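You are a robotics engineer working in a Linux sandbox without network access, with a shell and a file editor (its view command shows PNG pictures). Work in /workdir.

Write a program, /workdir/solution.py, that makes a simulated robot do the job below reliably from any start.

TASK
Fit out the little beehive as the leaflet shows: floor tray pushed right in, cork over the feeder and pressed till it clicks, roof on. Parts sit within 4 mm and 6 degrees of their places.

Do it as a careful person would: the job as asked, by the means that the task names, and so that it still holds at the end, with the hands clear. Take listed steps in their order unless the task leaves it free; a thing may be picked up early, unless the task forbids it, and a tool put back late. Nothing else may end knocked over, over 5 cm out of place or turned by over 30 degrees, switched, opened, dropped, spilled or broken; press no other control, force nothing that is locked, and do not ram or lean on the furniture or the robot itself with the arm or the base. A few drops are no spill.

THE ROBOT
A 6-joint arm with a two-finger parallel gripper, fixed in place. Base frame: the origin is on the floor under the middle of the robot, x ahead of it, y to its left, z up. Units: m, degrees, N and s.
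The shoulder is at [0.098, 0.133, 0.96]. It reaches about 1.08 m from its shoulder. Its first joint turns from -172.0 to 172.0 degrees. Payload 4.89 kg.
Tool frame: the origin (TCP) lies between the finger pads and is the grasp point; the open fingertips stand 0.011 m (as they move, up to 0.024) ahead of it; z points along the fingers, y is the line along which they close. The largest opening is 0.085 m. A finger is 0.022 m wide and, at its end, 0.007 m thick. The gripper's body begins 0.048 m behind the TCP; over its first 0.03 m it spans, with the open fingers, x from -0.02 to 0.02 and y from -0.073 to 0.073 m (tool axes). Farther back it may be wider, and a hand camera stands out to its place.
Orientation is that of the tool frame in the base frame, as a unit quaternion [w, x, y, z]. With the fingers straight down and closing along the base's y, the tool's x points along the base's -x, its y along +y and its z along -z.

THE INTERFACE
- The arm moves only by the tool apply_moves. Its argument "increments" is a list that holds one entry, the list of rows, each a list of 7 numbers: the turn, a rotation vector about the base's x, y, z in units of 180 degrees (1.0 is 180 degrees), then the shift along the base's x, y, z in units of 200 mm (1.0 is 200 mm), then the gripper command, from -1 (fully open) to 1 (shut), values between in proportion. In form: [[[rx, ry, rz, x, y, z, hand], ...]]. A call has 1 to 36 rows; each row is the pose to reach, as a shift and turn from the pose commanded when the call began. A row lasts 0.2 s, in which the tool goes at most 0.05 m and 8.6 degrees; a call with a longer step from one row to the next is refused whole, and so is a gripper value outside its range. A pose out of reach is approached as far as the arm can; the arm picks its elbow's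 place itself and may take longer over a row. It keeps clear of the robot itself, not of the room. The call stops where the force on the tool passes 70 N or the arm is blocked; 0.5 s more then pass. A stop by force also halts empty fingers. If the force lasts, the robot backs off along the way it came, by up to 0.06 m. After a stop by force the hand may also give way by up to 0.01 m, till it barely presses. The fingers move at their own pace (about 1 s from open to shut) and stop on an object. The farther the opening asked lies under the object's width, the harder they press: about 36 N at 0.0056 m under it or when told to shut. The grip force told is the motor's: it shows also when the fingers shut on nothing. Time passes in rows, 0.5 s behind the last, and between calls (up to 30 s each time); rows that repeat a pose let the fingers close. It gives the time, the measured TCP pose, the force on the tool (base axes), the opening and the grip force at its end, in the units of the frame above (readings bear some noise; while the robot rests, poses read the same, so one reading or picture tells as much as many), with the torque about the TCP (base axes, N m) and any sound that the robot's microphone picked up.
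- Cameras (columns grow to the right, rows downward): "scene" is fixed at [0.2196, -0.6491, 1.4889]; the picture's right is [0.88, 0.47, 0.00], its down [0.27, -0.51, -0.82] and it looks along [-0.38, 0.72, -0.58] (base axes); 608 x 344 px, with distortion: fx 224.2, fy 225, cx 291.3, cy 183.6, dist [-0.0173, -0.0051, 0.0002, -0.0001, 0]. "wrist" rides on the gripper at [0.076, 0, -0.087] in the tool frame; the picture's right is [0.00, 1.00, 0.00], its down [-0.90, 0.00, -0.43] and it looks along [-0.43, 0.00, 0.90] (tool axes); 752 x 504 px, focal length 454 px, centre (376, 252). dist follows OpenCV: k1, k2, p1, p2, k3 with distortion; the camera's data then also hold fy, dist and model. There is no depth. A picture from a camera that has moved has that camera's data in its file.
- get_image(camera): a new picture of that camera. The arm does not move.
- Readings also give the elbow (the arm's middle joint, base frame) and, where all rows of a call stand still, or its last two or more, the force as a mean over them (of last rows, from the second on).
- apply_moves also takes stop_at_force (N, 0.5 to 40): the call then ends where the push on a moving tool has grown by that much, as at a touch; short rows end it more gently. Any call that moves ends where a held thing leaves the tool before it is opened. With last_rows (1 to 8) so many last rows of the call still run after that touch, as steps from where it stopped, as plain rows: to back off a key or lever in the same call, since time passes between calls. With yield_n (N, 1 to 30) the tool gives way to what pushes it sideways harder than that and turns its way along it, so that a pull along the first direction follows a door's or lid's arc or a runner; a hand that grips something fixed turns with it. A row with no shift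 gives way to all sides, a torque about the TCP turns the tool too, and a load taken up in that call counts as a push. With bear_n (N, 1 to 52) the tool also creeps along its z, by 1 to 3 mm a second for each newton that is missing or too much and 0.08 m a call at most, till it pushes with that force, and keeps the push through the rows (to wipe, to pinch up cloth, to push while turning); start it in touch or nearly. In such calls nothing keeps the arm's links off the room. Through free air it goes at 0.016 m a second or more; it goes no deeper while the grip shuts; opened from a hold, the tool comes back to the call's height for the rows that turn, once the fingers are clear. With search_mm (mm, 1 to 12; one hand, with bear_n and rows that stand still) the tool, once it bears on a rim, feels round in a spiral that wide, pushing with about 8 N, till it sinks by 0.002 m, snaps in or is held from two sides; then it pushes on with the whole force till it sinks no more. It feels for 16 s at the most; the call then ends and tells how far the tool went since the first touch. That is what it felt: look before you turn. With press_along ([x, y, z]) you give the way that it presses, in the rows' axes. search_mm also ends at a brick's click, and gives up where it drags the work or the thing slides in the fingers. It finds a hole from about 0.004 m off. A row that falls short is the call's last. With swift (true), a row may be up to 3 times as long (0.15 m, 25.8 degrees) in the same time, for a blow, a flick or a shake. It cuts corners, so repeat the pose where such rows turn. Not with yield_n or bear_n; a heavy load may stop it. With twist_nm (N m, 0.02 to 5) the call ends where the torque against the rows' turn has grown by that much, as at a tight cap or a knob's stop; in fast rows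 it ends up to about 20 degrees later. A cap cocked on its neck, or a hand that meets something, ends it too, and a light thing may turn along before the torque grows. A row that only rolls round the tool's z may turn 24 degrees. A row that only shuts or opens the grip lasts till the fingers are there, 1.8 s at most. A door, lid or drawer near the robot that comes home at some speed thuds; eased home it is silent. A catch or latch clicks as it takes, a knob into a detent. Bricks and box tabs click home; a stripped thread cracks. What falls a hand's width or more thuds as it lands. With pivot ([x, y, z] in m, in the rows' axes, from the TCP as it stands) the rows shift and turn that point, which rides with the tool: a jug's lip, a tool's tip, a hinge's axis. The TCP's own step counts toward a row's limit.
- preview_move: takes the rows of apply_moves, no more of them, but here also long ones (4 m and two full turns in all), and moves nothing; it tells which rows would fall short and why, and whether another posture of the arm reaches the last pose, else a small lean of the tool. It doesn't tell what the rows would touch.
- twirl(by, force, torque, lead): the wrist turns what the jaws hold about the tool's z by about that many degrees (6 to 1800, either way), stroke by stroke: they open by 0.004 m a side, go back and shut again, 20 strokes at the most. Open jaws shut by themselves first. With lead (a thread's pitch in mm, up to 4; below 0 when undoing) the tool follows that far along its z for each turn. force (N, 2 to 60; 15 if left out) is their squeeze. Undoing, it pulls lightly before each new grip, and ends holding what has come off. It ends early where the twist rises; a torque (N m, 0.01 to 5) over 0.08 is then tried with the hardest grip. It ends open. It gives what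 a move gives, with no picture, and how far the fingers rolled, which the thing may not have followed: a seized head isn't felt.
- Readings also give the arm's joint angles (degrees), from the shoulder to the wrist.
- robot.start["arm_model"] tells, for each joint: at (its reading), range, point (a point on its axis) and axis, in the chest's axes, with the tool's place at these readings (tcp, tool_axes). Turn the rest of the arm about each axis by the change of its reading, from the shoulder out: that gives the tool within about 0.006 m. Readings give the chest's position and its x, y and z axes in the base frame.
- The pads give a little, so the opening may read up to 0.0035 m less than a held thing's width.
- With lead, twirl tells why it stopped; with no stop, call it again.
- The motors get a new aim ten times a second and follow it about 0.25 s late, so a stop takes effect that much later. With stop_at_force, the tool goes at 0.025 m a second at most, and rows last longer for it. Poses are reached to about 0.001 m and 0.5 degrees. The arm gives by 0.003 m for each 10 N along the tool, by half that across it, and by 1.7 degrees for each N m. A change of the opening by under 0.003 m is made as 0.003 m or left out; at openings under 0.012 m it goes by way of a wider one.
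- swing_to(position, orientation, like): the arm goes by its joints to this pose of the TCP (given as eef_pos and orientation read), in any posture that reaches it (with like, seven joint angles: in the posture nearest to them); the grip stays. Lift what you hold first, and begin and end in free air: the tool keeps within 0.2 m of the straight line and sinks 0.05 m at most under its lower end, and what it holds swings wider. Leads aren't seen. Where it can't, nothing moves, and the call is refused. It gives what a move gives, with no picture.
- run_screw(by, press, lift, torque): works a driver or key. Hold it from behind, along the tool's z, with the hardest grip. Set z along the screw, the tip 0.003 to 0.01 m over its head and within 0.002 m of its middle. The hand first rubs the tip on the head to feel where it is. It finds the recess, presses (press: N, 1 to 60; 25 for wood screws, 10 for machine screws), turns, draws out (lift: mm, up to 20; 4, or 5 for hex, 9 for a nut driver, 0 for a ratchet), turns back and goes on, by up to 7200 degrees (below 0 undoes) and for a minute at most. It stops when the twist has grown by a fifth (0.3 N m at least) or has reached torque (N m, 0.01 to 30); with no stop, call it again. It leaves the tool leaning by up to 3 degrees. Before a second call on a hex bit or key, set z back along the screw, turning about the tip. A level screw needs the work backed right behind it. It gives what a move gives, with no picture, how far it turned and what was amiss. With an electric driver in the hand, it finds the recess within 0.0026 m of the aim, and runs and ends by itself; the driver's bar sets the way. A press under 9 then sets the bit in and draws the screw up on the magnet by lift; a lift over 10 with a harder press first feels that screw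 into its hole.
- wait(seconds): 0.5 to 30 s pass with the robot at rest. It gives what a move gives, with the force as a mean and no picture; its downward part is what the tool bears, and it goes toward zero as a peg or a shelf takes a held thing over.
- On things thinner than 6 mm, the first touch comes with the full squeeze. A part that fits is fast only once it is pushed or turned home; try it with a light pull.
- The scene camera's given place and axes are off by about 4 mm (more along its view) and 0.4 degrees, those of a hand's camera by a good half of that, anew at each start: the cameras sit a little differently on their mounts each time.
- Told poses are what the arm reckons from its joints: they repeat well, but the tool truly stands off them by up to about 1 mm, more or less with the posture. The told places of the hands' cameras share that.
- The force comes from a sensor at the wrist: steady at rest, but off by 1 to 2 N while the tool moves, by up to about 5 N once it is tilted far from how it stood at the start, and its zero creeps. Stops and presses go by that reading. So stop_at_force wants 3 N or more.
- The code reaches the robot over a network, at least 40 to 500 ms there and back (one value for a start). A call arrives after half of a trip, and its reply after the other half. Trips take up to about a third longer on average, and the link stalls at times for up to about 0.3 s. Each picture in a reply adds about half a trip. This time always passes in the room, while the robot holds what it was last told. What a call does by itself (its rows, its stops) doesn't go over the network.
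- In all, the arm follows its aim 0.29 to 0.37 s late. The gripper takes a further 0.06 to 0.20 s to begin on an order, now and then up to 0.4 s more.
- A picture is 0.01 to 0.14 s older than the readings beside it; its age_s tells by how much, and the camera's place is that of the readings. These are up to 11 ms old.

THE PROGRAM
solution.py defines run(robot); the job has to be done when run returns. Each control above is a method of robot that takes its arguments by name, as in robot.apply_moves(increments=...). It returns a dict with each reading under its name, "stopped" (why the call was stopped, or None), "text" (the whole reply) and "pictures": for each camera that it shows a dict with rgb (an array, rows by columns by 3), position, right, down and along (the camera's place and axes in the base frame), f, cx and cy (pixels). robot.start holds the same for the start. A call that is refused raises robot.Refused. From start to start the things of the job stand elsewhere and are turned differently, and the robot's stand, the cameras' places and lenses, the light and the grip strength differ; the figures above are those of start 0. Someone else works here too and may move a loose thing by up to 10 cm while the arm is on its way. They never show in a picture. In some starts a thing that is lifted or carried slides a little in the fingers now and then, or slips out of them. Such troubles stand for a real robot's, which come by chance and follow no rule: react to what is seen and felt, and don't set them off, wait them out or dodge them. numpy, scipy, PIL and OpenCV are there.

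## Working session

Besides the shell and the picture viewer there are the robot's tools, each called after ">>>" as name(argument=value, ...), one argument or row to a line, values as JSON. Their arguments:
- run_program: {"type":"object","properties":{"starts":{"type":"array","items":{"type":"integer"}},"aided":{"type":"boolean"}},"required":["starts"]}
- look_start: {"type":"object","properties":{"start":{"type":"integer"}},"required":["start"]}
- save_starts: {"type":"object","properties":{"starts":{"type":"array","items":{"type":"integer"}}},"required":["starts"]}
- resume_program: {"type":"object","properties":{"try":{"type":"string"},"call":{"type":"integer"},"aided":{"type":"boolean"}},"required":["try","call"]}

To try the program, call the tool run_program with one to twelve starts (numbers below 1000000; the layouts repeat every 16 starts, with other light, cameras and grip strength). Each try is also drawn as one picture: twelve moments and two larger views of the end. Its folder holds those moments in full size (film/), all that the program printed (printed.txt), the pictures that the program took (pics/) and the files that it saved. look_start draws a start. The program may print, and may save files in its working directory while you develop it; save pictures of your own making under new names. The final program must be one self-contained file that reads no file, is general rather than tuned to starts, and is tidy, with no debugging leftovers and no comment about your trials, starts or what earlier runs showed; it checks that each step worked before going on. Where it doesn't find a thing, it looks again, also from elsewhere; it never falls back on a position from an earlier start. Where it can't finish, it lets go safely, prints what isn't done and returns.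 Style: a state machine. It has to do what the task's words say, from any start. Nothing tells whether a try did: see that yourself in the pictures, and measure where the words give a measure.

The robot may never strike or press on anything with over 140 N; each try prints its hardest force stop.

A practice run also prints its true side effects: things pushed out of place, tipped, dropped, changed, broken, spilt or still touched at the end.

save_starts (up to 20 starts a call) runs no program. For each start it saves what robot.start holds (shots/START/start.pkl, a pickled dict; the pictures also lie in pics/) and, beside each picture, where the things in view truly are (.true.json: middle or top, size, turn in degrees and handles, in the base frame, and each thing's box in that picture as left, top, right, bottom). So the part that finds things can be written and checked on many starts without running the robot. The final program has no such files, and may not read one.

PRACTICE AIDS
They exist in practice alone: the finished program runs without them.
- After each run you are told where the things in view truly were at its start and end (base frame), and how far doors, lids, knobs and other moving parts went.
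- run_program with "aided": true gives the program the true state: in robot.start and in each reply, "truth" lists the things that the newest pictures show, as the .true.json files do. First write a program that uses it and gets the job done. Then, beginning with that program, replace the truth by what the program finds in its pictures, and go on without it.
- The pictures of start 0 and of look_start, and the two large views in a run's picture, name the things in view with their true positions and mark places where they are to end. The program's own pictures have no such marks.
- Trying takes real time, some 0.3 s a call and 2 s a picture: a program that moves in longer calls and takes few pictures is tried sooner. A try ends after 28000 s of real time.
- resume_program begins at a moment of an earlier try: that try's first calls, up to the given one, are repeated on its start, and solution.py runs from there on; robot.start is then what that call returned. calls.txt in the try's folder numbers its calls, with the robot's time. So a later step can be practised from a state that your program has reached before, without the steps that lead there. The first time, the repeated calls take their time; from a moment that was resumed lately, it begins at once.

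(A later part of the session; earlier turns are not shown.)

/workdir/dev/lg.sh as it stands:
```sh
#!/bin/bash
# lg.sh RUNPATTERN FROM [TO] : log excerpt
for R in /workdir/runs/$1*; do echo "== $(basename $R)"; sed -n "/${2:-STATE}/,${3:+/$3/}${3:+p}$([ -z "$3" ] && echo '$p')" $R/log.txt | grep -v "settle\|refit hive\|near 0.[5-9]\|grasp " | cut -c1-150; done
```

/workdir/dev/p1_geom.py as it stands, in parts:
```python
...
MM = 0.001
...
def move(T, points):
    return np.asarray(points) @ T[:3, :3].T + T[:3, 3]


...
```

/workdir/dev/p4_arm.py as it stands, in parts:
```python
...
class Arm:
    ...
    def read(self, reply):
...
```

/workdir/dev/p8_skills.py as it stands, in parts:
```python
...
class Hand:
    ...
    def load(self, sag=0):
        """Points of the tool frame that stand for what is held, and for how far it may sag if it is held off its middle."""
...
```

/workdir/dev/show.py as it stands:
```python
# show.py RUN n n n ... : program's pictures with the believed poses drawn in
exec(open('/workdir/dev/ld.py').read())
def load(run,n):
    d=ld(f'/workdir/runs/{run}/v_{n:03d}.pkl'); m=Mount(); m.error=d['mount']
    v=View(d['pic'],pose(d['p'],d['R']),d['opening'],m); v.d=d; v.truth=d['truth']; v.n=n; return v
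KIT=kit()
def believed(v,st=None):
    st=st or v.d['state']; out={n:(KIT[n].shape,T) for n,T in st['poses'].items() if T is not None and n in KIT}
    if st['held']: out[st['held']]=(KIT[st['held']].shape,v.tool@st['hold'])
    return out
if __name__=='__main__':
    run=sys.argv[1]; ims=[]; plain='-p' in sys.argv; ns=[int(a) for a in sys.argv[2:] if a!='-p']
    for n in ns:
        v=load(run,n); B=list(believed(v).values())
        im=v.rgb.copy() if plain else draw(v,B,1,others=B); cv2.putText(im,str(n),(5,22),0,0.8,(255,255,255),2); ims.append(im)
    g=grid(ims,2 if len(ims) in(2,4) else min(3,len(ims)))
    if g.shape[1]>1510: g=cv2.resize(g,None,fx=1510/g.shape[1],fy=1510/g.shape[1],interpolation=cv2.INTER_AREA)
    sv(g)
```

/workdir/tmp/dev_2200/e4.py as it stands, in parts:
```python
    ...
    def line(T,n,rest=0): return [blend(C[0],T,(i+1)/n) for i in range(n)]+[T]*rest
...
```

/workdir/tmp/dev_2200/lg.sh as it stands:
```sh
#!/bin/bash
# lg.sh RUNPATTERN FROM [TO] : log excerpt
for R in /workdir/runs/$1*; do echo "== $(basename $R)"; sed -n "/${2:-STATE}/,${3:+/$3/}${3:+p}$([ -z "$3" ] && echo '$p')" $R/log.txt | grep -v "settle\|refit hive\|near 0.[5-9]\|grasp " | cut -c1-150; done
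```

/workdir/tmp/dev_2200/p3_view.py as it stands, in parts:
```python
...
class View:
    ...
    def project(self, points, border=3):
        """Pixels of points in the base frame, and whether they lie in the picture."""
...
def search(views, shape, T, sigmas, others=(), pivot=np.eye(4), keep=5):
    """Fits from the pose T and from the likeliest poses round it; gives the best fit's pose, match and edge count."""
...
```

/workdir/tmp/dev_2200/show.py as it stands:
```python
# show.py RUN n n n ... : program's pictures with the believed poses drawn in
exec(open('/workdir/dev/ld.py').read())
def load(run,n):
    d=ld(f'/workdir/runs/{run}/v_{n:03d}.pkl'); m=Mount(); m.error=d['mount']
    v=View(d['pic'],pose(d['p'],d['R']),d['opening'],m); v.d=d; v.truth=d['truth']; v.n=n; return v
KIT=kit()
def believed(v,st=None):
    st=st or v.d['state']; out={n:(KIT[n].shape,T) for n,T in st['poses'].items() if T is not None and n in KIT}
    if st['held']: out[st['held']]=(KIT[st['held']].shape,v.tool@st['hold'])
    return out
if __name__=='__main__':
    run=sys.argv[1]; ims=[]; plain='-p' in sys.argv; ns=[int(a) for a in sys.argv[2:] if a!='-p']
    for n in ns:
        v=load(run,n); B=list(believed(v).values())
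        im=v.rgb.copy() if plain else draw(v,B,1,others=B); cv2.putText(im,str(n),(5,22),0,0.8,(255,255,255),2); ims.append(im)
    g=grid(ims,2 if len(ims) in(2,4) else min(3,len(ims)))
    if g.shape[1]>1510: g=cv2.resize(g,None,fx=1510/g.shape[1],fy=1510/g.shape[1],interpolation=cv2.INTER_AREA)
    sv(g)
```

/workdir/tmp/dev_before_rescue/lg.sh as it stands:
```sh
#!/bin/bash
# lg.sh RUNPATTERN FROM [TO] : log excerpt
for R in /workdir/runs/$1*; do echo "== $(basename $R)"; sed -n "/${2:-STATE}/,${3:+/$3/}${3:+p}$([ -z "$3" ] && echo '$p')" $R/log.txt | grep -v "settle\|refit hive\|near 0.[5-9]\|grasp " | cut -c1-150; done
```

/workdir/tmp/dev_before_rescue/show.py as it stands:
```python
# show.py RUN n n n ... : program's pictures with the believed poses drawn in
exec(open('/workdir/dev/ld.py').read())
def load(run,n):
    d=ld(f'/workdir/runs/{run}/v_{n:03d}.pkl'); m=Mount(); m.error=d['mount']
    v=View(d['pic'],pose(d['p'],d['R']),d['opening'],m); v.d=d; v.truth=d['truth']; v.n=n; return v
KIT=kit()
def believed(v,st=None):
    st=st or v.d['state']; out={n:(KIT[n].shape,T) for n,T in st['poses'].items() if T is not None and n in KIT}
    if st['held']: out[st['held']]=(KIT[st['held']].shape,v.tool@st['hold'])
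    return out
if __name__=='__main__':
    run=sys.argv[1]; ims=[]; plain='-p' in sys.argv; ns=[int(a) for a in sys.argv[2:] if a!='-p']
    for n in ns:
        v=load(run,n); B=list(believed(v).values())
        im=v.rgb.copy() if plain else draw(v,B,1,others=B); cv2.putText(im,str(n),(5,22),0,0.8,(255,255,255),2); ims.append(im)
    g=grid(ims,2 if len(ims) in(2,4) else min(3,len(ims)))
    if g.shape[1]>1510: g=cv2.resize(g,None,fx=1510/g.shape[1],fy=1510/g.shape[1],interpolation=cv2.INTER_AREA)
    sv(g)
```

```bash
cd /workdir; sed -n 40,82p dev/p7_scene.py; dev/lg.sh 028_start8 "STATE put the excluder" | head -60
```

```text
        """How far the points are from the unknown things."""
        at = self.cell(points)
        return np.min([np.maximum(away[at], points[..., 2] - TABLE - level) for away, level in zip(self.away, self.LEVELS)], 0)

    def margin(self, points):
        """How far the points lie within the table's edge."""
        return self.inside[self.cell(points)]


class Scene:
    """Where the things are, and how much room they leave."""

    def __init__(self, kinematics):
        self.kinematics, self.things = kinematics, kit()
        self.hue = self.table = None
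        racked = [(f"frame {i + 1}", x) for i, x in enumerate(RACK_SLOTS)] + [("excluder", RACK_SHEET)]
        for name, x in racked:
            self.things[name].holder, self.things[name].seat = self.things["rack"], at_mm(x, 0, 8)

    def contents(self, holder):
        return [thing for thing in self.things.values() if thing.holder is holder]

    def bodies(self, *but):
        return [thing.body for thing in self.things.values() if thing.pose is not None and thing not in but]

    def place(self, thing, T):
        """Notes a thing's pose; what sits in it goes along."""
        thing.pose, thing.lost = T, False
        for part in self.contents(thing):
            part.pose = T @ part.seat

    def cells(self, step, near=None, within=0.0):
        """Places on the table, all over it or near a point."""
        cells = np.array(list(itertools.product(np.arange(-0.2, 1.4, step), np.arange(-0.7, 1.3, step))))
        reach = np.linalg.norm(cells - self.kinematics.shoulder[:2], axis=1)
        keep = (reach > 0.25) & (reach < 1.25)
        return cells[keep if near is None else keep & (np.linalg.norm(cells - near[:2], axis=1) < within)]

    def looks(self, thing):
        """The shape and the blot by which a thing is known; the rack is known by what stands in it."""
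        if thing.name != "rack":
            return thing.shape, thing.blot
        parts = [[Solid(move(t.seat, s.corners) / MM, s.drawn) for s in t.shape.solids] for t in self.contents(thing)]
== 028_start8
#124 v38 t294 STATE put the excluder in
#127 v39 t300 refit excluder [-0.2 3.2 0.1|-0.0 1.0 -0.1] 0.7329 187
#131 v40 t307 grip excluder 0.0039 30.9 [-0.93  1.11  1.01]
#131 v40 t307 draw out [0.0 0.0 40.0|0.0 0.0 0.0]
#133 v41 t310 hold excluder 0.5623 147 [0.4 0.1 0.1|-0.3 0.1 0.3]
#133 v41 t310 slid excluder 0.8152 147 [2.2 0.0 -0.7|-0.4 0.2 0.2]
#133 v41 t310 sight 231
#135 v42 t318 hold excluder 0.5899 147 [-0.3 0.0 0.0|0.3 -0.1 0.0]
#135 v42 t318 slid excluder 0.6941 146 [-1.4 0.3 3.1|-0.4 -2.5 0.1]
#135 v42 t318 slid excluder 0.8357 95 [-2.6 0.1 -1.7|0.0 -6.3 0.0]
#146 v42 t337 lowered excluder [-0.2 0.1 110.2|-0.2 -0.0 0.1]
#147 v42 t338 sight 177
#148 v43 t338 hold excluder 0.8069 91 [-0.0 0.1 -0.0|-0.1 -0.0 -0.1]
#151 v43 t345 lowered excluder [-0.2 0.1 110.5|0.0 -0.0 -0.1]
#152 v43 t346 sight 176
#153 v44 t346 hold excluder 0.8049 93 [-0.0 0.2 -0.0|-0.1 0.0 -0.1]
#155 v44 t351 lowered excluder [0.7 0.6 110.4|-0.0 0.0 -0.0]
#156 v44 t353 sight 176
#157 v45 t353 hold excluder 0.8095 92 [0.0 -0.1 0.0|-0.1 -0.0 -0.1]
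#159 v45 t358 lowered excluder [-1.1 -0.7 110.5|0.0 0.0 -0.0]
#160 v45 t359 sight 176
#161 v46 t359 hold excluder 0.82 91 [0.0 -0.1 0.0|-0.1 -0.0 -0.1]
#163 v46 t365 lowered excluder [0.3 -1.1 110.6|0.0 0.0 -0.0]
#164 v46 t366 sight 176
#165 v47 t366 hold excluder 0.7961 95 [-0.0 -0.1 0.0|-0.1 0.0 -0.1]
#168 v47 t373 lowered excluder [-0.7 1.0 110.2|-0.0 0.0 -0.0]
#169 v47 t374 TROUBLE the excluder doesn't go in
#174 v47 t388 STATE put the excluder in
#182 v50 t405 refit excluder [-0.2 -4.1 6.0|-1.0 -0.1 0.7] 0.5002 224
#184 v51 t407 refit excluder [0.2 0.3 -0.1|-0.3 0.1 -0.2] 0.5125 224
#186 v52 t410 near 0.43 224
#188 v52 t414 grip excluder 0 27.9 [ 0.35 -0.19  1.06]
#190 v52 t418 TROUBLE the fingers missed the excluder
#191 v52 t421 STATE put the excluder in
#200 v56 t439 refit roof [0.1 -1.5 -1.0|-0.0 0.0 0.0] 0.5873 778
#200 v56 t439 refit rack [-1.1 0.6 0.1|-0.1 0.1 0.1] 0.5143 656
#200 v56 t439 refit gate holder [1.2 1.3 0.4|0.4 -0.0 0.6] 0.5873 507
#200 v56 t439 refit cork [1.1 1.0 -0.1|-0.0 -0.0 -0.2] 0.491 164
#200 v56 t439 anyhow excluder 0.223 [703.6 -79.9 812.8|72.2 -35.0 -34.3] 0.2586 919 -0.004983
#220 v66 t487 refit roof [-0.1 1.1 0.4|-0.0 -0.0 0.0] 0.7438 806
#220 v66 t487 refit crown board [-0.3 0.1 0.0|0.0 -0.0 0.0] 0.7224 793
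#220 v66 t487 refit feeder [-0.3 -0.2 -0.1|-0.0 -0.0 -0.1] 0.7631 533
#220 v66 t487 refit rack [0.4 -0.4 0.4|0.0 -0.0 -0.1] 0.6545 354
#220 v66 t487 refit gate holder [-1.2 0.7 0.5|-0.0 0.0 -0.1] 0.5775 265
#220 v66 t487 anyhow excluder 0.8745 [615.9 489.1 744.7|-32.2 -14.3 -131.2] 0.506 956 0.003175
#224 v68 t524 refit roof [0.1 -1.0 -0.3|0.0 0.0 0.0] 0.5775 829
#224 v68 t524 refit rack [-0.6 0.4 -0.4|-0.0 0.0 0.1] 0.5103 717
#224 v68 t524 refit gate holder [1.3 -0.6 -0.6|0.0 -0.0 0.0] 0.5942 530
#224 v68 t524 refit cork [0.1 0.2 -0.0|-0.0 -0.0 -0.7] 0.5049 188
#224 v68 t524 anyhow excluder 0.6896 [616.9 488.6 744.2|-31.9 -14.8 -132.1] 0.4306 723 0.002176
#224 v68 t524 found excluder [616.9 488.6 744.2|-31.9 -14.8 -132.1]
#228 v70 t546 TROUBLE the excluder can't be taken
#229 v70 t551 STATE put the excluder in
#233 v72 t558 TROUBLE the excluder can't be taken
#234 v72 t564 STATE put the excluder in
#238 v74 t570 TROUBLE the excluder can't be taken
#239 v74 t576 STATE put the excluder in
#243 v76 t582 TROUBLE the excluder can't be taken
#244 v76 t588 STATE put the excluder in
```

```bash
cd /workdir; python3 dev/show.py 028_start8 39 40 41 42; cat tmp/h1.py; cat dev/ld.py
```

```text
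import sys,time
A=sys.argv[1:]; sys.argv=['x']
exec(open('/workdir/dev/show.py').read().split("if __name__")[0])
def note(*a): pass
# (run, first picture after the grip, later pictures with the same hold)
CASES={'excluder':[('018_start1',27,(27,28,29,30,31,32)),('017_start1',27,(27,28))],
 'frame 1':[('017_start1',37,(37,38))],'frame 4':[('017_start1',53,(53,54))],'feeder':[('017_start1',32,(32,33))],'gate':[('017_start1',23,(23,))],
 'floor tray':[('017_start1',14,(14,)),('020_start10',16,(16,18,20)),('020_start4',16,(16,))],'crown board':[('017_start1',69,(69,70))],'cork':[('017_start1',74,(74,76))],'roof':[('018_start1',77,(77,79))]}
KEY={'excluder':[(0,-55,0),(0,55,0)],'frame 1':[(0,-61,92),(0,61,92)],'frame 4':[(0,-61,92),(0,61,92)],'feeder':[(0,-55,0),(0,55,0)],'gate':[(-30,0,0),(30,0,0)],'floor tray':[(105,0,0)],'crown board':[(-115,0,0),(115,0,0)],'cork':[(0,0,0)],'roof':[(-120,0,0),(120,0,0)]}
def check(view,shape,hold):
    h=Hand.__new__(Hand); h.held=KIT[name]; h.hold=h.taken=hold; h.look=lambda: view; h.grasp=copy.copy(h.held.grasps[0]); h.grasp.pose=inv(hold)
    h.check_load(); return h.hold
rng=np.random.default_rng(1)
for name,cases in CASES.items():
    if A and name not in A: continue
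    sh=KIT[name].shape; E0=[];E1=[]; t0=time.time(); c=0
    for run,first,ns in cases:
        H0=load(run,first).d['state']['hold']; K=np.array(KEY[name])*MM
        v=load(run,ns[-1]); piv=inv(H0)@shift(z=0.015)
        ref=inv(v.tool)@fit([v],sh,v.tool@H0,(1,0.6,1,1,1,1),(),(3,2,2,1.5,1.5),piv)
        for n in ns:
            v=load(run,n)
            def err(H): return np.linalg.norm((move(inv(ref)@H,K)-K)*(1,1,0.3),axis=1).max()/MM
            E0.append(err(check(v,sh,H0))); c+=1
            for i in range(24//len(ns)//len(cases)):
                d=rng.normal(size=6)*spread((3,0.1,3,0.2,3,0.2)); P=shift(z=0.015)
                E1.append(err(check(v,sh,P@twist(d)@inv(P)@ref))); c+=1
    print('%-12s'%name,'still',np.round(E0,1),'| slid: median %.1f, >1.5: %d of %d, max %.1f'%(np.median(E1),np.sum(np.array(E1)>1.5),len(E1),max(E1)),'%.2fs'%((time.time()-t0)/c))
import glob
for _f in sorted(glob.glob('/workdir/dev/p[0-9]_*.py'))+['/workdir/dev/tools.py']: exec(compile(open(_f).read(),_f,'exec'))
def oldviews(run,mount,idx=None):
    V=[]
    for i,f in enumerate(sorted(glob.glob(f'/workdir/runs/{run}/v_*.pkl'))):
        if idx is not None and i not in idx: continue
        d=ld(f); v=View(d['pic'],pose(d['p'],d['R']),d['opening'],mount); v.truth=d['truth']; v.n=i; v.d=d; V.append(v)
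    return V
SH={'hive body':HIVE,'floor tray':TRAY,'entrance gate':GATE,'queen excluder':EXCLUDER,'feeder':FEEDER,'comb frame':FRAME,'crown board':BOARD,'hive roof':ROOF,'cork':CORK,'frame holder':RACK,'gate holder':STAND}
def truths(V):
    D={}
    for v in V:
        for t in v.truth or []:
            if t['name'] not in SH: continue
            sh=SH[t['name']]; c=t['centre']; T=planar(c[0],c[1],t['yaw'],c[2])
            if t['name']=='entrance gate': T=T@turn(X,t['tilt'])
            D[t['name'],tuple(c)]=(t['name'],sh,T@shift(*-sh.middle))
    return list(D.values())
```

View /workdir/tmp/o.png

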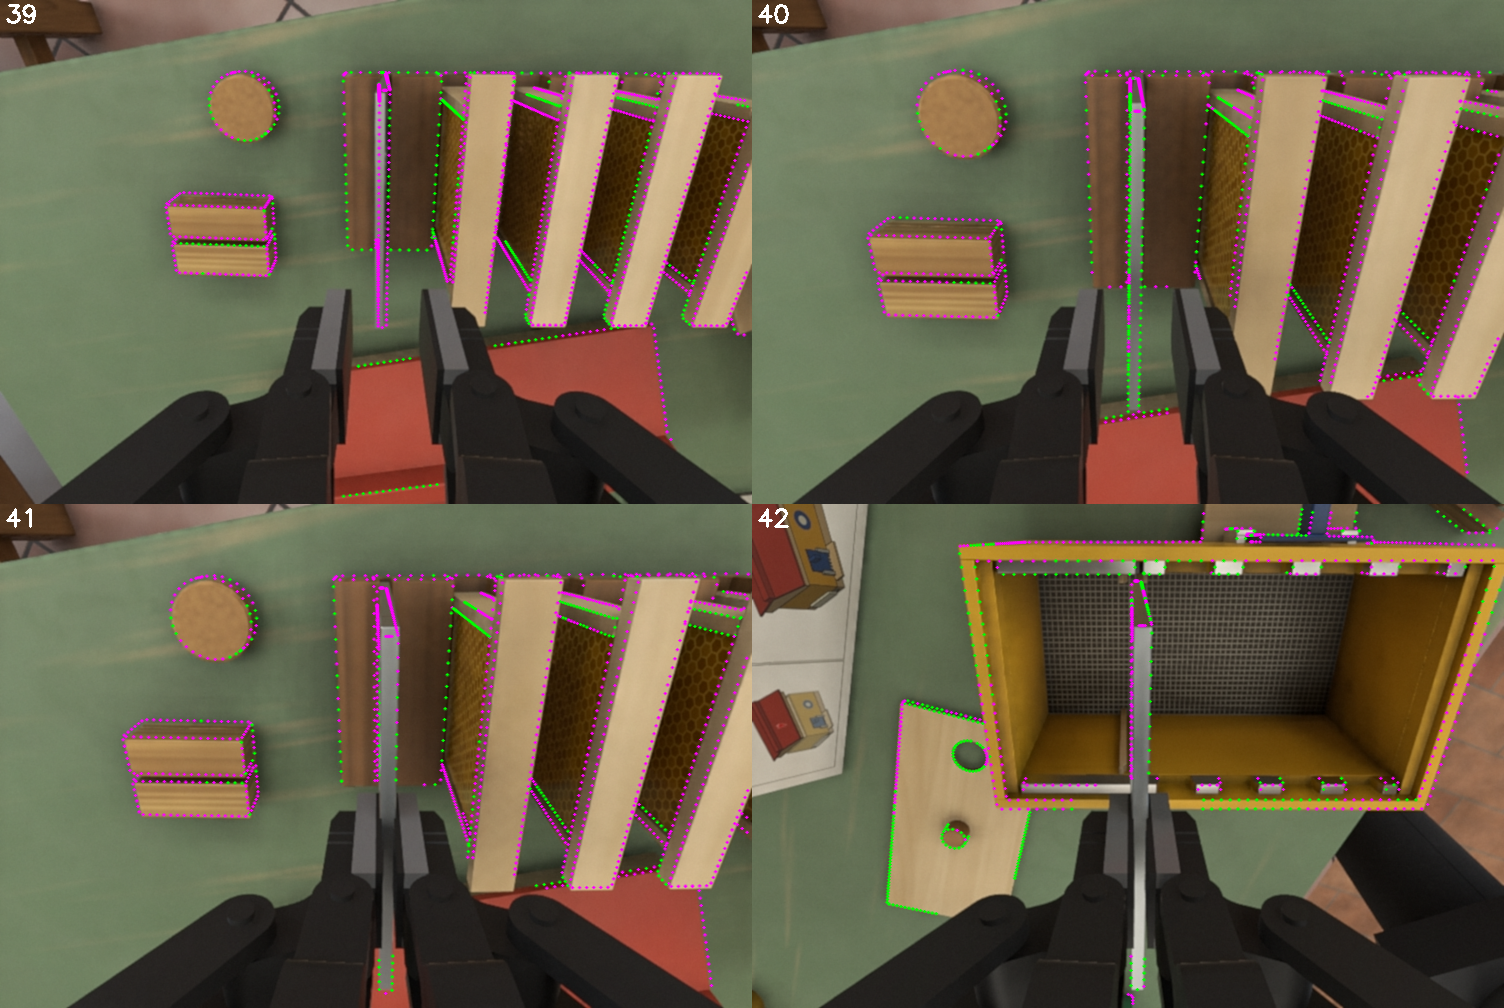

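```bash
cd /workdir; cat > tmp/s1.py <<'E'
import sys,glob,pickle,numpy as np,os
np.set_printoptions(precision=1,suppress=True,linewidth=200)
TN={'floor tray':'floor tray','gate':'entrance gate','excluder':'queen excluder','feeder':'feeder','crown board':'crown board','roof':'hive roof','cork':'cork','hive':'hive body'}
rows=[]
for R in sorted(glob.glob('/workdir/runs/0[2]*')):
    if os.path.basename(R)[:3] in('023','024','025','026'): continue
    prev=None
    for f in sorted(glob.glob(R+'/v_*.pkl')):
        d=pickle.load(open(f,'rb')); st=d['state']
        if not st or not st['held'] or not d['truth']: prev=None; continue
        nm=TN.get(st['held'],'comb frame')
        c=[t for t in d['truth'] if t['name']==nm]
        if not c: continue
        t=min(c,key=lambda t:np.linalg.norm(np.array(t['centre'])-d['p']))
        loc=d['R'].T@(np.array(t['centre'])-d['p'])*1000
        rows.append(dict(run=os.path.basename(R),n=int(f[-7:-4]),held=st['held'],loc=loc,tilt=t.get('tilt',0),hold=st['hold'],R=d['R'],yaw=t.get('yaw')))
        if prev is not None and prev[0]==st['held'] and np.linalg.norm(loc-prev[1])>2.2: print(os.path.basename(R),f[-7:-4],st['held'],loc-prev[1],t.get('tilt'),prev[2])
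        prev=(st['held'],loc,t.get('tilt'))
pickle.dump(rows,open('tmp/holds.pkl','wb')); print(len(rows)); print(t)
E
python3 tmp/s1.py
```

```text
020_start3 093 roof [ 1.8 -0.5  3.5] 60 0
020_start7 068 crown board [0.8 0.3 2.9] 0 26
020_start7 079 crown board [-1.  -0.7  4.8] 26 0
021_start15 041 feeder [2.2 0.8 6.1] 2 28
021_start17 037 feeder [-0.9  0.5  2.2] 26 0
021_start20 043 feeder [-0.9  0.8  4.4] 26 0
021_start7 024 floor tray [-0.8  0.3  3.7] 1 28
021_start9 049 excluder [0.4 0.3 6.8] 1 0
021_start9 105 roof [0.3 1.2 2. ] 35 0
027_start20 019 floor tray [ 0.1 -0.2  3.9] 1 0
027_start45 019 floor tray [-1.  -0.2  7.3] 1 0
028_start7 038 gate [ 2.5  0.4 -0. ] 3 90
028_start8 019 floor tray [-0.4 -0.6  3.1] 1 0
028_start8 036 gate [1.  0.8 6. ] 1 90
028_start9 058 excluder [-1.1  1.  10.2] 2 0
810
{'name': 'queen excluder', 'centre': [0.678, 0.234, 0.961], 'size': [0.004, 0.111, 0.111], 'yaw': 75.0, 'tilt': 6, 'foot_top_z': [0.9, 1.022]}
```

```bash
cd /workdir; cat > tmp/s2.py <<'E'
import sys; sys.argv=['x']
exec(open('/workdir/dev/show.py').read().split("if __name__")[0])
rows=[r for r in ld('tmp/holds.pkl') if r['held']=='excluder']
seen={}; ims=[]
for r in rows:
    seen.setdefault(r['run'],[]).append(r)
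print(len(seen))
for run,rs in seen.items():
    H=rs[0]['hold']
    for r in rs[:2]:
        v=load(run,r['n']); T=v.tool@H
        uv=v.project(move(T,np.array([(0,y,z) for y in(-55.5,55.5) for z in(0,111)])*MM))[0]
        c=int(np.clip(np.median(uv[:,0]),30,700)); im=v.rgb[:,c-18:c+18].copy()
        for u,w in uv: cv2.line(im,(0,int(w+.5)),(4,int(w+.5)),(255,0,255),1)
        ims.append(im)
ims=ims[-80:]
g=np.vstack([np.hstack(ims[i:i+40]+[np.zeros_like(ims[0])]*(40-len(ims[i:i+40]))) for i in range(0,len(ims),40)])
sv(g); print(list(seen)[-40:])
E
python3 tmp/s2.py
```

```text
25
['020_start0', '020_start10', '020_start3', '020_start4', '020_start5', '020_start7', '021_start12', '021_start13', '021_start15', '021_start17', '021_start18', '021_start20', '021_start6', '021_start9', '022_start0', '022_start10', '022_start11', '022_start14', '022_start5', '022_start8', '027_start3', '027_start6', '028_start7', '028_start8', '028_start9']
```

View /workdir/tmp/o.png

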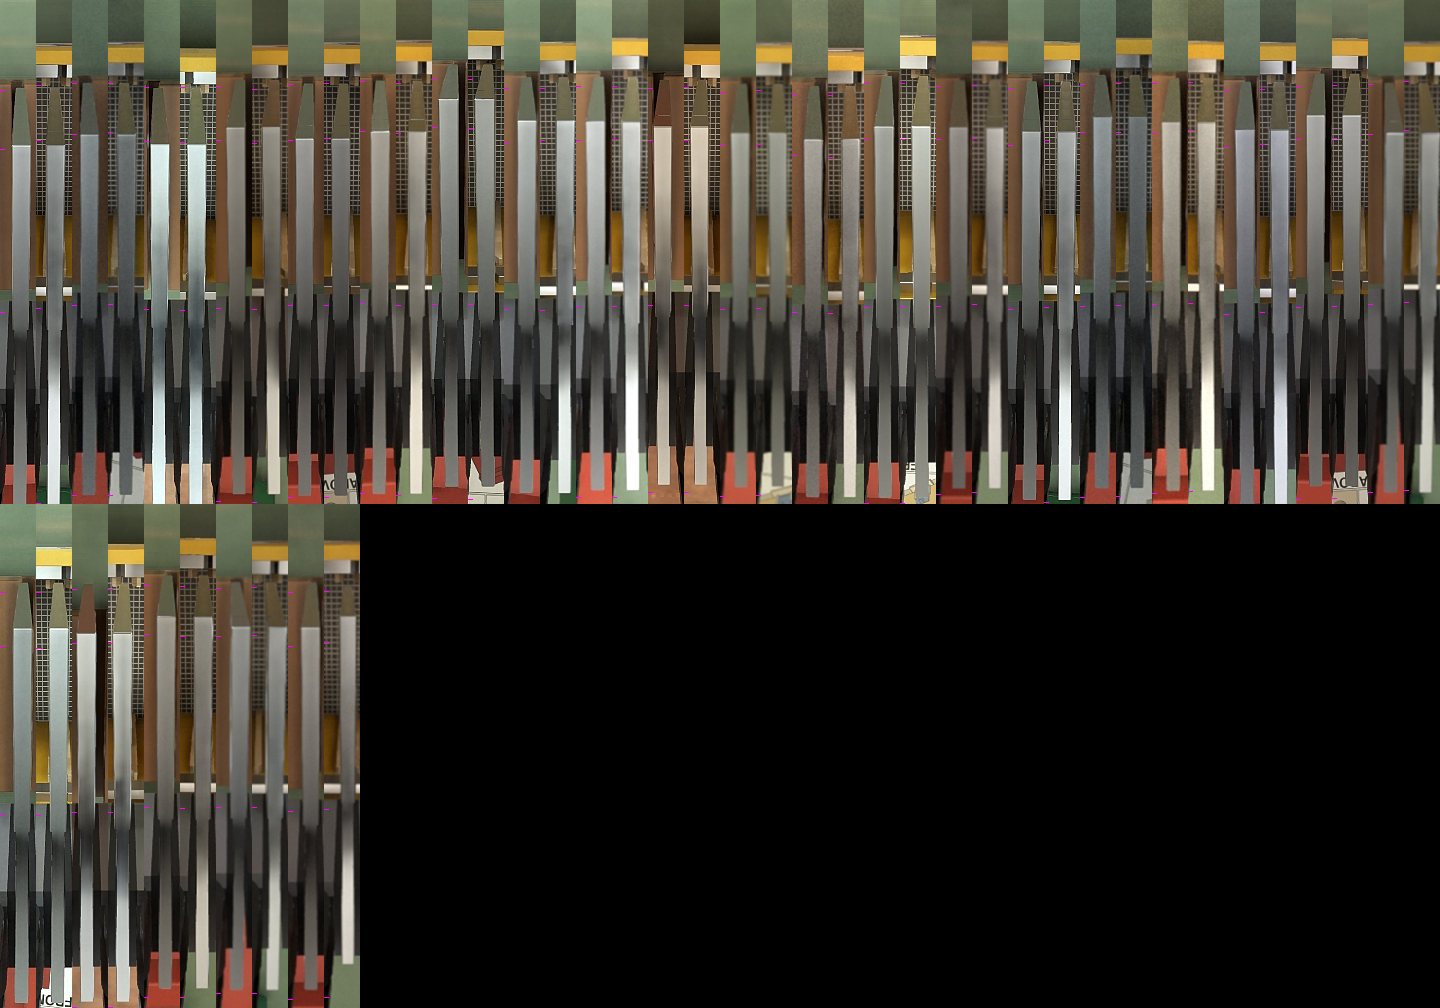

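```bash
cd /workdir; dev/lg.sh 028_start7 "STATE put the frame 3" "STATE put the frame 4" | grep -v sight | head -50; python3 - <<'E'
import pickle,numpy as np
np.set_printoptions(precision=1,suppress=True)
for r in pickle.load(open('tmp/holds.pkl','rb')):
    if r['run']=='028_start7' and r['held'].startswith('frame'):
        b=(r['hold']@np.array([0,0,.05,1]))[:3]*1000
        print(r['n'],r['held'],r['loc'],b,r['tilt'])
E
```

```text
== 028_start7
#205 v61 t476 STATE put the frame 3 in
#208 v62 t480 refit frame 3 [-0.7 -1.3 0.8|-0.2 0.0 -0.0] 0.9099 100
#212 v63 t486 grip frame 3 0.0181 40.7 [0.12 0.65 0.5 ]
#212 v63 t486 draw out [0.0 0.0 35.0|0.0 0.0 0.0]
#214 v64 t489 hold frame 3 0.8806 77 [-0.3 -0.5 0.1|-0.0 0.1 -0.0]
#216 v65 t493 hold frame 3 0.8284 77 [-0.5 -0.1 0.0|-0.0 -0.0 -0.1]
#221 v65 t506 lowered frame 3 [0.3 0.4 18.4|0.1 -0.1 0.2]
#223 v66 t509 hold frame 3 0.8401 77 [-0.2 -0.1 -0.0|0.0 -0.1 -0.2]
#230 v66 t524 lowered frame 3 [-0.5 -0.3 18.6|-0.1 0.2 -0.3]
#232 v67 t527 hold frame 3 0.8057 77 [-0.5 -0.2 -0.1|-0.0 -0.0 -0.1]
#238 v67 t540 lowered frame 3 [-0.5 -0.1 17.5|0.1 -0.1 -0.2]
#240 v68 t543 hold frame 3 0.8266 77 [-0.4 -0.2 -0.2|-0.0 -0.1 -0.1]
#247 v68 t558 lowered frame 3 [0.7 -0.1 18.4|-0.1 0.1 -0.1]
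#249 v69 t561 hold frame 3 0.8338 78 [-0.4 -0.1 0.0|0.0 -0.0 -0.1]
#254 v69 t574 lowered frame 3 [-0.9 1.9 19.2|0.2 -0.1 -0.2]
#256 v70 t576 hold frame 3 0.8348 77 [-0.4 0.0 -0.0|-0.0 -0.1 -0.1]
#261 v70 t589 lowered frame 3 [0.8 -0.1 17.9|0.2 -0.1 0.3]
#262 v70 t592 TROUBLE the frame 3 doesn't go in
#267 v70 t606 STATE put the frame 3 in
#275 v73 t620 refit frame 3 [-5.0 -0.2 0.4|-0.1 3.5 0.1] 0.9512 118
#279 v74 t626 grip frame 3 0.0184 40.8 [-0.2   0.69  0.33]
#279 v74 t626 draw out [17.9 0.0 35.8|0.0 0.0 0.0]
#281 v75 t629 hold frame 3 0.9032 77 [-0.1 0.1 0.1|0.0 -0.0 -0.1]
#283 v76 t634 hold frame 3 0.8306 77 [-0.3 0.1 -0.3|0.0 -0.1 -0.1]
#288 v76 t646 lowered frame 3 [-0.6 0.1 18.0|0.1 0.3 -0.0]
#290 v77 t649 hold frame 3 0.8314 77 [-0.3 -0.2 -0.1|-0.0 -0.1 -0.0]
#293 v77 t659 lowered frame 3 [-0.5 0.7 18.3|0.2 0.3 0.1]
#295 v78 t662 hold frame 3 0.8366 78 [-0.1 0.4 -0.1|0.0 -0.1 -0.1]
#300 v78 t676 lowered frame 3 [-0.6 -0.4 6.5|0.1 0.2 0.1]
#303 v79 t679 refit frame 3 [0.2 -0.3 1.7|0.0 0.0 -0.2] 0.8936 88
#303 v79 t679 sits frame 3 True [0.2 -0.3 1.7|0.0 0.0 -0.2]
#303 v79 t679 STATE put the frame 4 in
53 frame 1 [ 0.5 -0.8 64.7] [-0.1 -0.5 65.4] 0
54 frame 1 [ 0.3 -0.2 64.5] [-0.  -0.1 65.2] 1
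58 frame 2 [ 0.3 -0.8 61.7] [ 0.  -0.  61.8] 0
59 frame 2 [ 0.2 -0.6 61.5] [ 0.1 -0.1 61.8] 0
60 frame 2 [-0.1  0.5 61.2] [-0.3  0.  62. ] 0
64 frame 3 [ 0.4  0.5 61.6] [ 0.4  0.6 61.2] 0
65 frame 3 [-0.1  0.1 61.4] [ 0.1  0.1 61.3] 0
66 frame 3 [-0.1  0.2 61.1] [-0.1  0.4 61.2] 0
67 frame 3 [-0.5 -0.2 61. ] [ 0.1  0.5 61.2] 0
68 frame 3 [ 0.1  0.1 61.2] [-0.2  0.4 61.1] 0
69 frame 3 [ 0.  -0.5 61.7] [-0.1  0.4 60.9] 0
70 frame 3 [-0.7 -0.4 61. ] [-0.   0.5 61.2] 0
75 frame 3 [ 0.2 -1.9 61.8] [ 0.1  0.1 61.4] 2
76 frame 3 [ 0.3  0.2 61.6] [ 0.   0.2 61.5] 0
77 frame 3 [-0.5 -0.3 62. ] [-0.3  0.2 61.2] 0
78 frame 3 [ 0.1  0.2 61.3] [-0.2 -0.1 61.4] 0
82 frame 4 [ 1.5 -0.3 68.5] [ 0.1  0.1 68.6] 0
83 frame 4 [ 0.1  0.4 68.2] [ 0.3  0.2 68.7] 0
```

```bash
cd /workdir; grep -h "lowered frame\|lowered excl\|lowered feed" runs/02[0127]_*/log.txt runs/028*/log.txt | awk '{print $5,$6,$7,$8,$9}' | sed 's/|.*//; s/\[//' | awk '{k=($1=="frame")?$1" "$2:$1; z=$NF; if(z>8) bad[k]=bad[k]" "z; n[k]++} END{for(k in n) print k,n[k],bad[k]}'; grep "refit hive" runs/028_start7/log.txt | sed -n '14,40p' | cut -c1-100; python3 dev/show.py 028_start7 65 78
```

```text
feeder 24  64.2
frame 1 23 
frame 2 26  18.4 17.6 18.0
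frame 3 31  18.4 18.6 17.5 18.4 19.2 17.9 18.0 18.3
frame 4 22 
excluder 37  16.3 9.0 110.2 110.5 110.4 110.5 110.6 110.2 106.0 105.8 106.1 106.4 106.1 105.9
#174 v54 t411 refit hive [0.0 -1.5 -0.2|-0.0 -0.0 0.0] 0.8117 390
#181 v55 t428 refit hive [0.0 0.2 0.2|-0.0 0.0 -0.0] 0.7962 403
#192 v59 t446 refit hive [0.2 -0.1 -0.2|0.0 0.0 0.0] 0.8126 395
#199 v60 t461 refit hive [0.0 -0.0 -0.0|-0.0 -0.0 -0.0] 0.8141 395
#205 v61 t476 refit hive [-0.2 0.3 0.3|-0.0 -0.0 -0.0] 0.8113 406
#216 v65 t493 refit hive [-0.0 -0.2 0.0|0.0 0.0 0.0] 0.7889 376
#223 v66 t509 refit hive [-0.2 0.2 -0.3|0.0 0.0 -0.0] 0.7953 373
#232 v67 t527 refit hive [0.1 -0.2 0.2|-0.0 -0.0 -0.0] 0.8126 375
#240 v68 t543 refit hive [-0.0 0.0 0.6|-0.0 -0.0 0.0] 0.7964 374
#249 v69 t561 refit hive [0.2 0.1 -0.7|0.0 0.0 0.0] 0.798 374
#256 v70 t576 refit hive [-0.1 -0.1 -0.1|-0.0 -0.0 0.0] 0.8037 375
#272 v72 t615 refit hive [0.2 0.7 0.6|0.0 0.0 -0.1] 0.5285 1008
#283 v76 t634 refit hive [-0.3 -0.8 -0.3|-0.0 -0.0 0.1] 0.7942 374
#290 v77 t649 refit hive [0.0 0.1 -0.1|0.0 -0.0 -0.0] 0.8032 374
#295 v78 t662 refit hive [0.2 -0.0 -0.2|-0.0 0.0 -0.0] 0.7918 379
#303 v79 t679 refit hive [-0.2 0.2 0.0|-0.0 0.0 0.0] 0.7965 352
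#314 v83 t698 refit hive [0.1 -0.3 -0.1|0.0 -0.0 0.0] 0.7965 328
#323 v84 t716 refit hive [-0.2 0.0 0.2|-0.0 -0.0 -0.0] 0.7934 308
#334 v88 t739 refit hive [-1.3 1.3 0.2|0.0 0.0 -0.0] 0.7625 137
#347 v89 t760 refit hive [-0.9 0.2 -0.7|0.0 0.0 0.0] 0.7251 489
#358 v93 t782 refit hive [1.3 -0.1 0.4|0.0 -0.0 -0.1] 0.7356 304
#360 v94 t785 refit hive [0.3 0.4 0.1|-0.0 0.0 0.0] 0.8908 114
#365 v95 t793 refit hive [-0.2 -0.5 0.0|-0.0 -0.0 -0.0] 0.9359 159
#367 v96 t794 refit hive [-0.0 0.3 0.0|-0.0 0.0 -0.0] 0.9297 144
#376 v98 t815 refit hive [0.1 -0.8 0.4|0.0 0.0 -0.1] 0.5555 826
#387 v102 t836 refit hive [0.0 0.0 0.0|0.0 0.0 0.0] 0 0
#394 v103 t851 refit hive [0.0 0.1 -0.3|-0.0 -0.0 0.1] 0.9406 2
```

View /workdir/tmp/o.png

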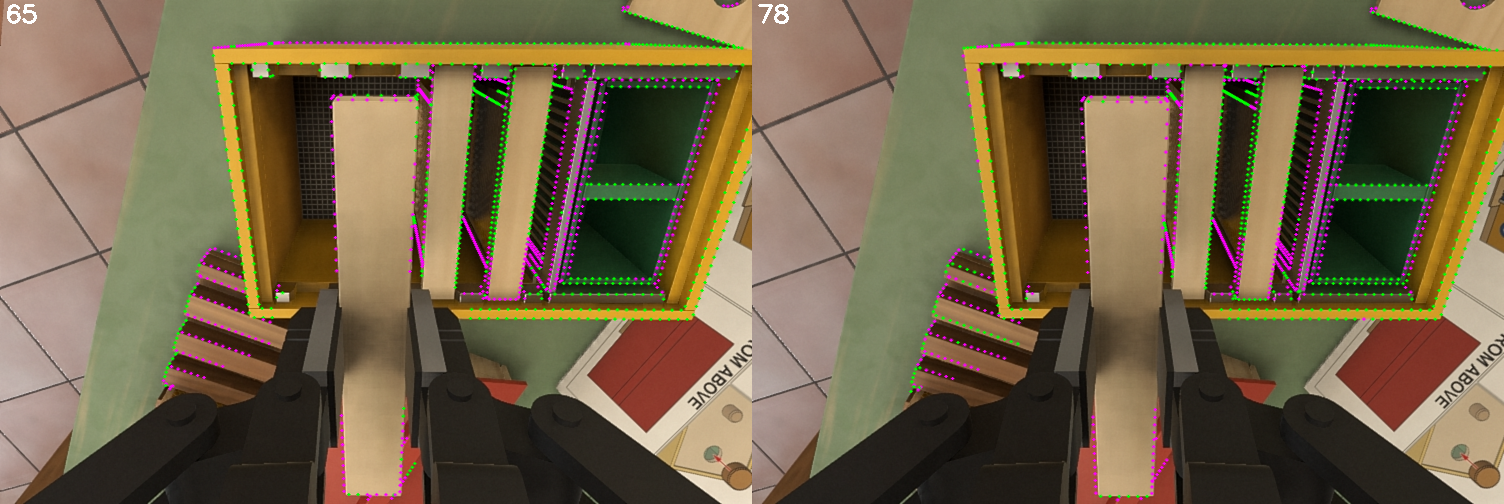

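```bash
cd /workdir; grep -n "^22[0] " -A14 runs/028_start7/replies.txt | cut -c1-420 | head -40; grep -c . runs/028_start7/replies.txt
```

```text
1884:220 time: 505.8
1885-eef_pos: [0.5641, 0.1907, 0.9065]
1886-orientation: [0.001, 0.18, 0.984, -0.005]
1887-force: [-0.6, 0.4, 0.2]
1888-moment: [0.0, -0.05, 0.0]
1889-opening: 0.0181
1890-gripper_force: 40.9
1891-joint angles: [6.5, 13.8, 0.0, 111.1, 124.8, 90.5, 27.2]
1892-elbow: [0.1599, 0.0181, 1.373]
1893-joints allow a turn about the tool's z of: [140.0, -200.0]
1894-chest position: [0.0, 0.0, 0.96]
1895-chest axes: [[1.0, 0.0, 0.0], [0.0, 1.0, 0.0], [0.0, 0.0, 1.0]]
1896-stopped in row 32: the force on the tool changed by as much as was asked; the commanded pose now lies on the row's line, as far along as the tool got
1897-221 time: 508.7
1898-eef_pos: [0.5639, 0.1903, 1.0091]
3599
```

```bash
cd /workdir; cat > tmp/m1.py <<'E'
import re,glob,os,numpy as np
from scipy.spatial.transform import Rotation
np.set_printoptions(precision=2,suppress=True,linewidth=200)
for R in sorted(glob.glob('/workdir/runs/02[0-8]_*')):
    if not os.path.exists(R+'/replies.txt'): continue
    txt=open(R+'/replies.txt').read(); B={}
    for m in re.finditer(r'^(\d+) time: .*?(?=^\d+ time|\Z)',txt,re.S|re.M):
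        g=lambda k:np.array(eval(re.search('^'+k+r': (\[.*?\])',m.group(0),re.M).group(1)))
        B[int(m.group(1))]=(g('force'),g('moment'),g('orientation'))
    for l in open(R+'/log.txt'):
        m=re.match(r'#(\d+) .* lowered (.*?) \[(.*?)\|',l)
        if m and float(m.group(3).split()[2])>(8 if 'frame' in m.group(2) else 3):
            n=int(m.group(1))-1
            if n in B and n-1 in B:
                w,*x=B[n][2]; Rm=Rotation.from_quat([*x,w]).as_matrix()
                print(os.path.basename(R),m.group(2),m.group(3),'F',Rm.T@(B[n][0]-B[n-1][0]),'M',Rm.T@(B[n][1]-B[n-1][1]))
E
python3 tmp/m1.py
```

```text
020_start0 crown board 0.2 0.0 6.3 F [-0.26 -0.32 -1.6 ] M [-0.1   0.04 -0.01]
020_start0 crown board -0.2 0.2 5.4 F [ 0.41 -0.08 -0.3 ] M [-0.04 -0.08  0.02]
020_start0 crown board 0.8 0.4 6.0 F [-0.32  0.26 -0.7 ] M [ 0.09 -0.04  0.01]
020_start3 excluder -0.0 0.1 16.3 F [ 0.6  -0.33  3.29] M [-0.05  0.08  0.01]
020_start5 crown board 0.3 -0.1 5.1 F [ 0.32  0.55 -0.9 ] M [ 0.08 -0.04 -0.  ]
020_start5 crown board 0.7 0.3 4.4 F [-0.9   0.29 -0.31] M [ 0.08  0.09 -0.01]
020_start5 crown board 1.2 1.1 6.1 F [ 0.03  0.99 -2.17] M [ 0.24 -0.04 -0.01]
020_start7 feeder 0.8 0.7 64.2 F [ 0.12  0.6  -0.1 ] M [ 0.08 -0.05  0.03]
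020_start7 frame 2 -0.9 0.1 18.4 F [ 1.16  0.2  -1.09] M [ 0.01 -0.08 -0.01]
020_start7 frame 2 -0.2 0.3 17.6 F [ 0.56 -0.22  0.11] M [-0.06  0.06 -0.04]
020_start7 crown board -0.1 0.0 5.5 F [-0.53 -0.65 -1.31] M [-0.2   0.04 -0.03]
020_start7 crown board 0.3 -0.1 5.7 F [-0.56 -0.43 -1.11] M [-0.09  0.07 -0.01]
020_start7 crown board 0.9 0.2 7.0 F [-0.06 -0.5  -1.2 ] M [-0.16 -0.03 -0.01]
020_start7 crown board -0.4 -0.4 7.0 F [ 0.28  0.12 -1.39] M [ 0.09 -0.1  -0.04]
020_start7 crown board 0.9 -0.9 7.1 F [ 0.47  0.6  -2.39] M [ 0.16 -0.11  0.  ]
020_start7 crown board -0.7 0.8 7.4 F [-0.4   0.05 -0.41] M [ 0.05  0.09 -0.02]
020_start7 crown board 0.1 -0.1 11.1 F [ 0.31 -0.32 -0.29] M [-0.06  0.01 -0.01]
020_start7 crown board -0.0 -0.1 11.0 F [-0.13 -0.06  0.2 ] M [ 0.02 -0.03  0.  ]
020_start7 crown board 0.7 0.4 11.3 F [0.29 0.21 0.1 ] M [-0.02 -0.02  0.01]
020_start7 crown board -1.0 -0.7 11.0 F [ 0.49  0.46 -0.29] M [ 0.11 -0.07 -0.03]
021_start9 excluder 0.2 -0.6 9.0 F [ 0.12 -0.67 -0.89] M [-0.    0.1  -0.03]
022_start0 crown board -0.6 0.3 4.8 F [0.44 0.46 0.2 ] M [ 0.03 -0.06  0.  ]
022_start8 gate 0.7 0.9 5.2 F [-0.32 -0.48  0.64] M [0.04 0.02 0.1 ]
022_start8 gate 0.1 0.1 3.8 F [-1.64  0.21  1.47] M [-0.1  -0.07  0.02]
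022_start8 gate 1.2 1.8 41.1 F [-0.99  0.12  0.43] M [-0.   -0.13 -0.05]
025_start51 frame 1 -0.4 -0.8 104.6 F [-1.33  0.15 -1.1 ] M [ 0.09  0.15 -0.02]
025_start51 frame 1 -0.1 -0.3 104.5 F [ 0.06  0.06 -0.7 ] M [ 0.04 -0.02 -0.03]
025_start51 frame 1 -1.7 -0.6 105.2 F [-0.38 -0.08 -0.64] M [-0.01  0.   -0.01]
025_start51 frame 1 0.6 0.7 105.3 F [-0.74 -0.69 -0.83] M [-0.07  0.06 -0.04]
025_start51 frame 1 -1.0 0.3 105.2 F [-0.55  0.04 -1.15] M [ 0.03  0.08 -0.02]
025_start51 frame 1 0.6 -0.9 105.7 F [ 0.78 -0.63 -0.29] M [-0.07 -0.13 -0.01]
025_start51 frame 1 -0.0 0.3 104.1 F [-0.05  0.2  -1.01] M [ 0.01 -0.01  0.  ]
025_start51 frame 1 -0.1 0.1 103.9 F [0.28 0.36 0.28] M [ 0.04 -0.04 -0.02]
025_start51 frame 1 -0.6 -0.8 103.2 F [-0.1  -0.49  0.02] M [-0.11  0.03  0.02]
025_start51 frame 1 0.7 -0.1 103.3 F [ 0.16  0.31 -1.16] M [ 0.02 -0.02  0.03]
025_start51 frame 1 -0.8 1.6 103.1 F [ 0.41 -0.23 -0.68] M [-0.1  -0.01 -0.01]
025_start51 frame 1 1.1 -0.3 102.3 F [1.44 0.2  0.21] M [-0.   -0.21  0.  ]
025_start51 frame 1 0.1 0.2 103.3 F [-0.19  0.38 -0.92] M [ 0.02 -0.04  0.01]
025_start51 frame 1 0.2 0.3 103.6 F [-0.67  0.6  -0.5 ] M [ 0.03  0.01 -0.  ]
025_start51 frame 1 -0.6 -0.6 103.7 F [-0.6   0.45 -0.61] M [0.09 0.09 0.01]
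025_start51 frame 1 1.5 1.0 103.2 F [-0.19  0.08 -0.36] M [0.01 0.06 0.01]
025_start51 frame 1 -0.9 0.7 103.7 F [ 0.2  -0.07 -0.46] M [-0.02 -0.03 -0.01]
025_start51 frame 1 0.6 -0.7 102.7 F [ 0.82 -0.29 -0.79] M [-0.06  0.04 -0.02]
025_start57 frame 2 -0.1 -0.5 85.8 F [-0.71  0.96  0.25] M [ 0.12  0.09 -0.01]
025_start57 frame 2 -0.3 -0.5 85.4 F [-0.97  0.15  0.16] M [0.02 0.13 0.  ]
025_start57 frame 2 0.0 -0.8 91.4 F [ 0.31 -0.18  0.47] M [-0.02 -0.03  0.01]
027_start3 gate 0.1 0.8 39.5 F [-0.97 -0.24  0.63] M [-0.05 -0.03  0.02]
027_start3 crown board 0.6 0.2 5.8 F [ 0.06 -0.22 -1.4 ] M [0.03 0.05 0.03]
028_start7 frame 2 0.2 -0.1 18.0 F [-0.48 -0.14 -0.2 ] M [-0.04  0.06 -0.01]
028_start7 frame 3 0.3 0.4 18.4 F [ 0.33  0.3  -0.3 ] M [-0.   -0.   -0.01]
028_start7 frame 3 -0.5 -0.3 18.6 F [ 0.64 -0.57 -0.1 ] M [-0.08 -0.04 -0.01]
028_start7 frame 3 -0.5 -0.1 17.5 F [-0.36  0.46  0.1 ] M [0.07 0.04 0.02]
028_start7 frame 3 0.7 -0.1 18.4 F [ 0.52 -0.32 -0.9 ] M [-0.05  0.03 -0.  ]
028_start7 frame 3 -0.9 1.9 19.2 F [ 0.12  0.05 -1.2 ] M [0.   0.   0.01]
028_start7 frame 3 0.8 -0.1 17.9 F [ 0.43 -0.28 -0.7 ] M [-0.1   0.06 -0.03]
028_start7 frame 3 -0.6 0.1 18.0 F [ 0.79  0.66 -1.1 ] M [ 0.04 -0.03 -0.  ]
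028_start7 frame 3 -0.5 0.7 18.3 F [ 0.21 -0.29 -0.5 ] M [-0.07  0.02 -0.01]
028_start8 excluder -0.2 0.1 110.2 F [-0.53  0.41 -1.1 ] M [ 0.06  0.06 -0.  ]
028_start8 excluder -0.2 0.1 110.5 F [ 0.27  0.39 -1.28] M [ 0.07 -0.07 -0.01]
028_start8 excluder 0.7 0.6 110.4 F [-0.37  0.33 -0.97] M [0.03 0.02 0.  ]
028_start8 excluder -1.1 -0.7 110.5 F [-0.34  0.42 -0.86] M [0.06 0.02 0.02]
028_start8 excluder 0.3 -1.1 110.6 F [-0.81  0.32 -1.03] M [ 0.06  0.07 -0.01]
028_start8 excluder -0.7 1.0 110.2 F [-0.43 -0.48 -1.58] M [-0.06  0.05  0.  ]
028_start9 gate 0.1 1.2 13.9 F [-0.78  0.01  0.86] M [ 0.03 -0.02  0.02]
028_start9 gate 0.4 1.4 14.6 F [-0.5  -0.34  1.03] M [-0.01 -0.02  0.02]
028_start9 excluder -0.3 -0.0 106.0 F [ 0.51 -0.54 -0.93] M [-0.07  0.06 -0.03]
028_start9 excluder 0.4 -0.6 105.8 F [ 0.14 -0.01 -1.6 ] M [ 0.01  0.12 -0.  ]
028_start9 excluder 0.9 0.4 106.1 F [ 0.61 -0.45 -1.42] M [-0.07  0.05 -0.02]
028_start9 excluder -0.6 -0.6 106.4 F [ 0.77 -0.4  -0.99] M [-0.05 -0.07 -0.01]
028_start9 excluder 0.7 -1.2 106.1 F [ 0.23 -0.24 -1.28] M [-0.06  0.09  0.  ]
028_start9 excluder -0.8 0.6 105.9 F [ 0.34  0.03 -0.86] M [ 0.    0.04 -0.  ]
```

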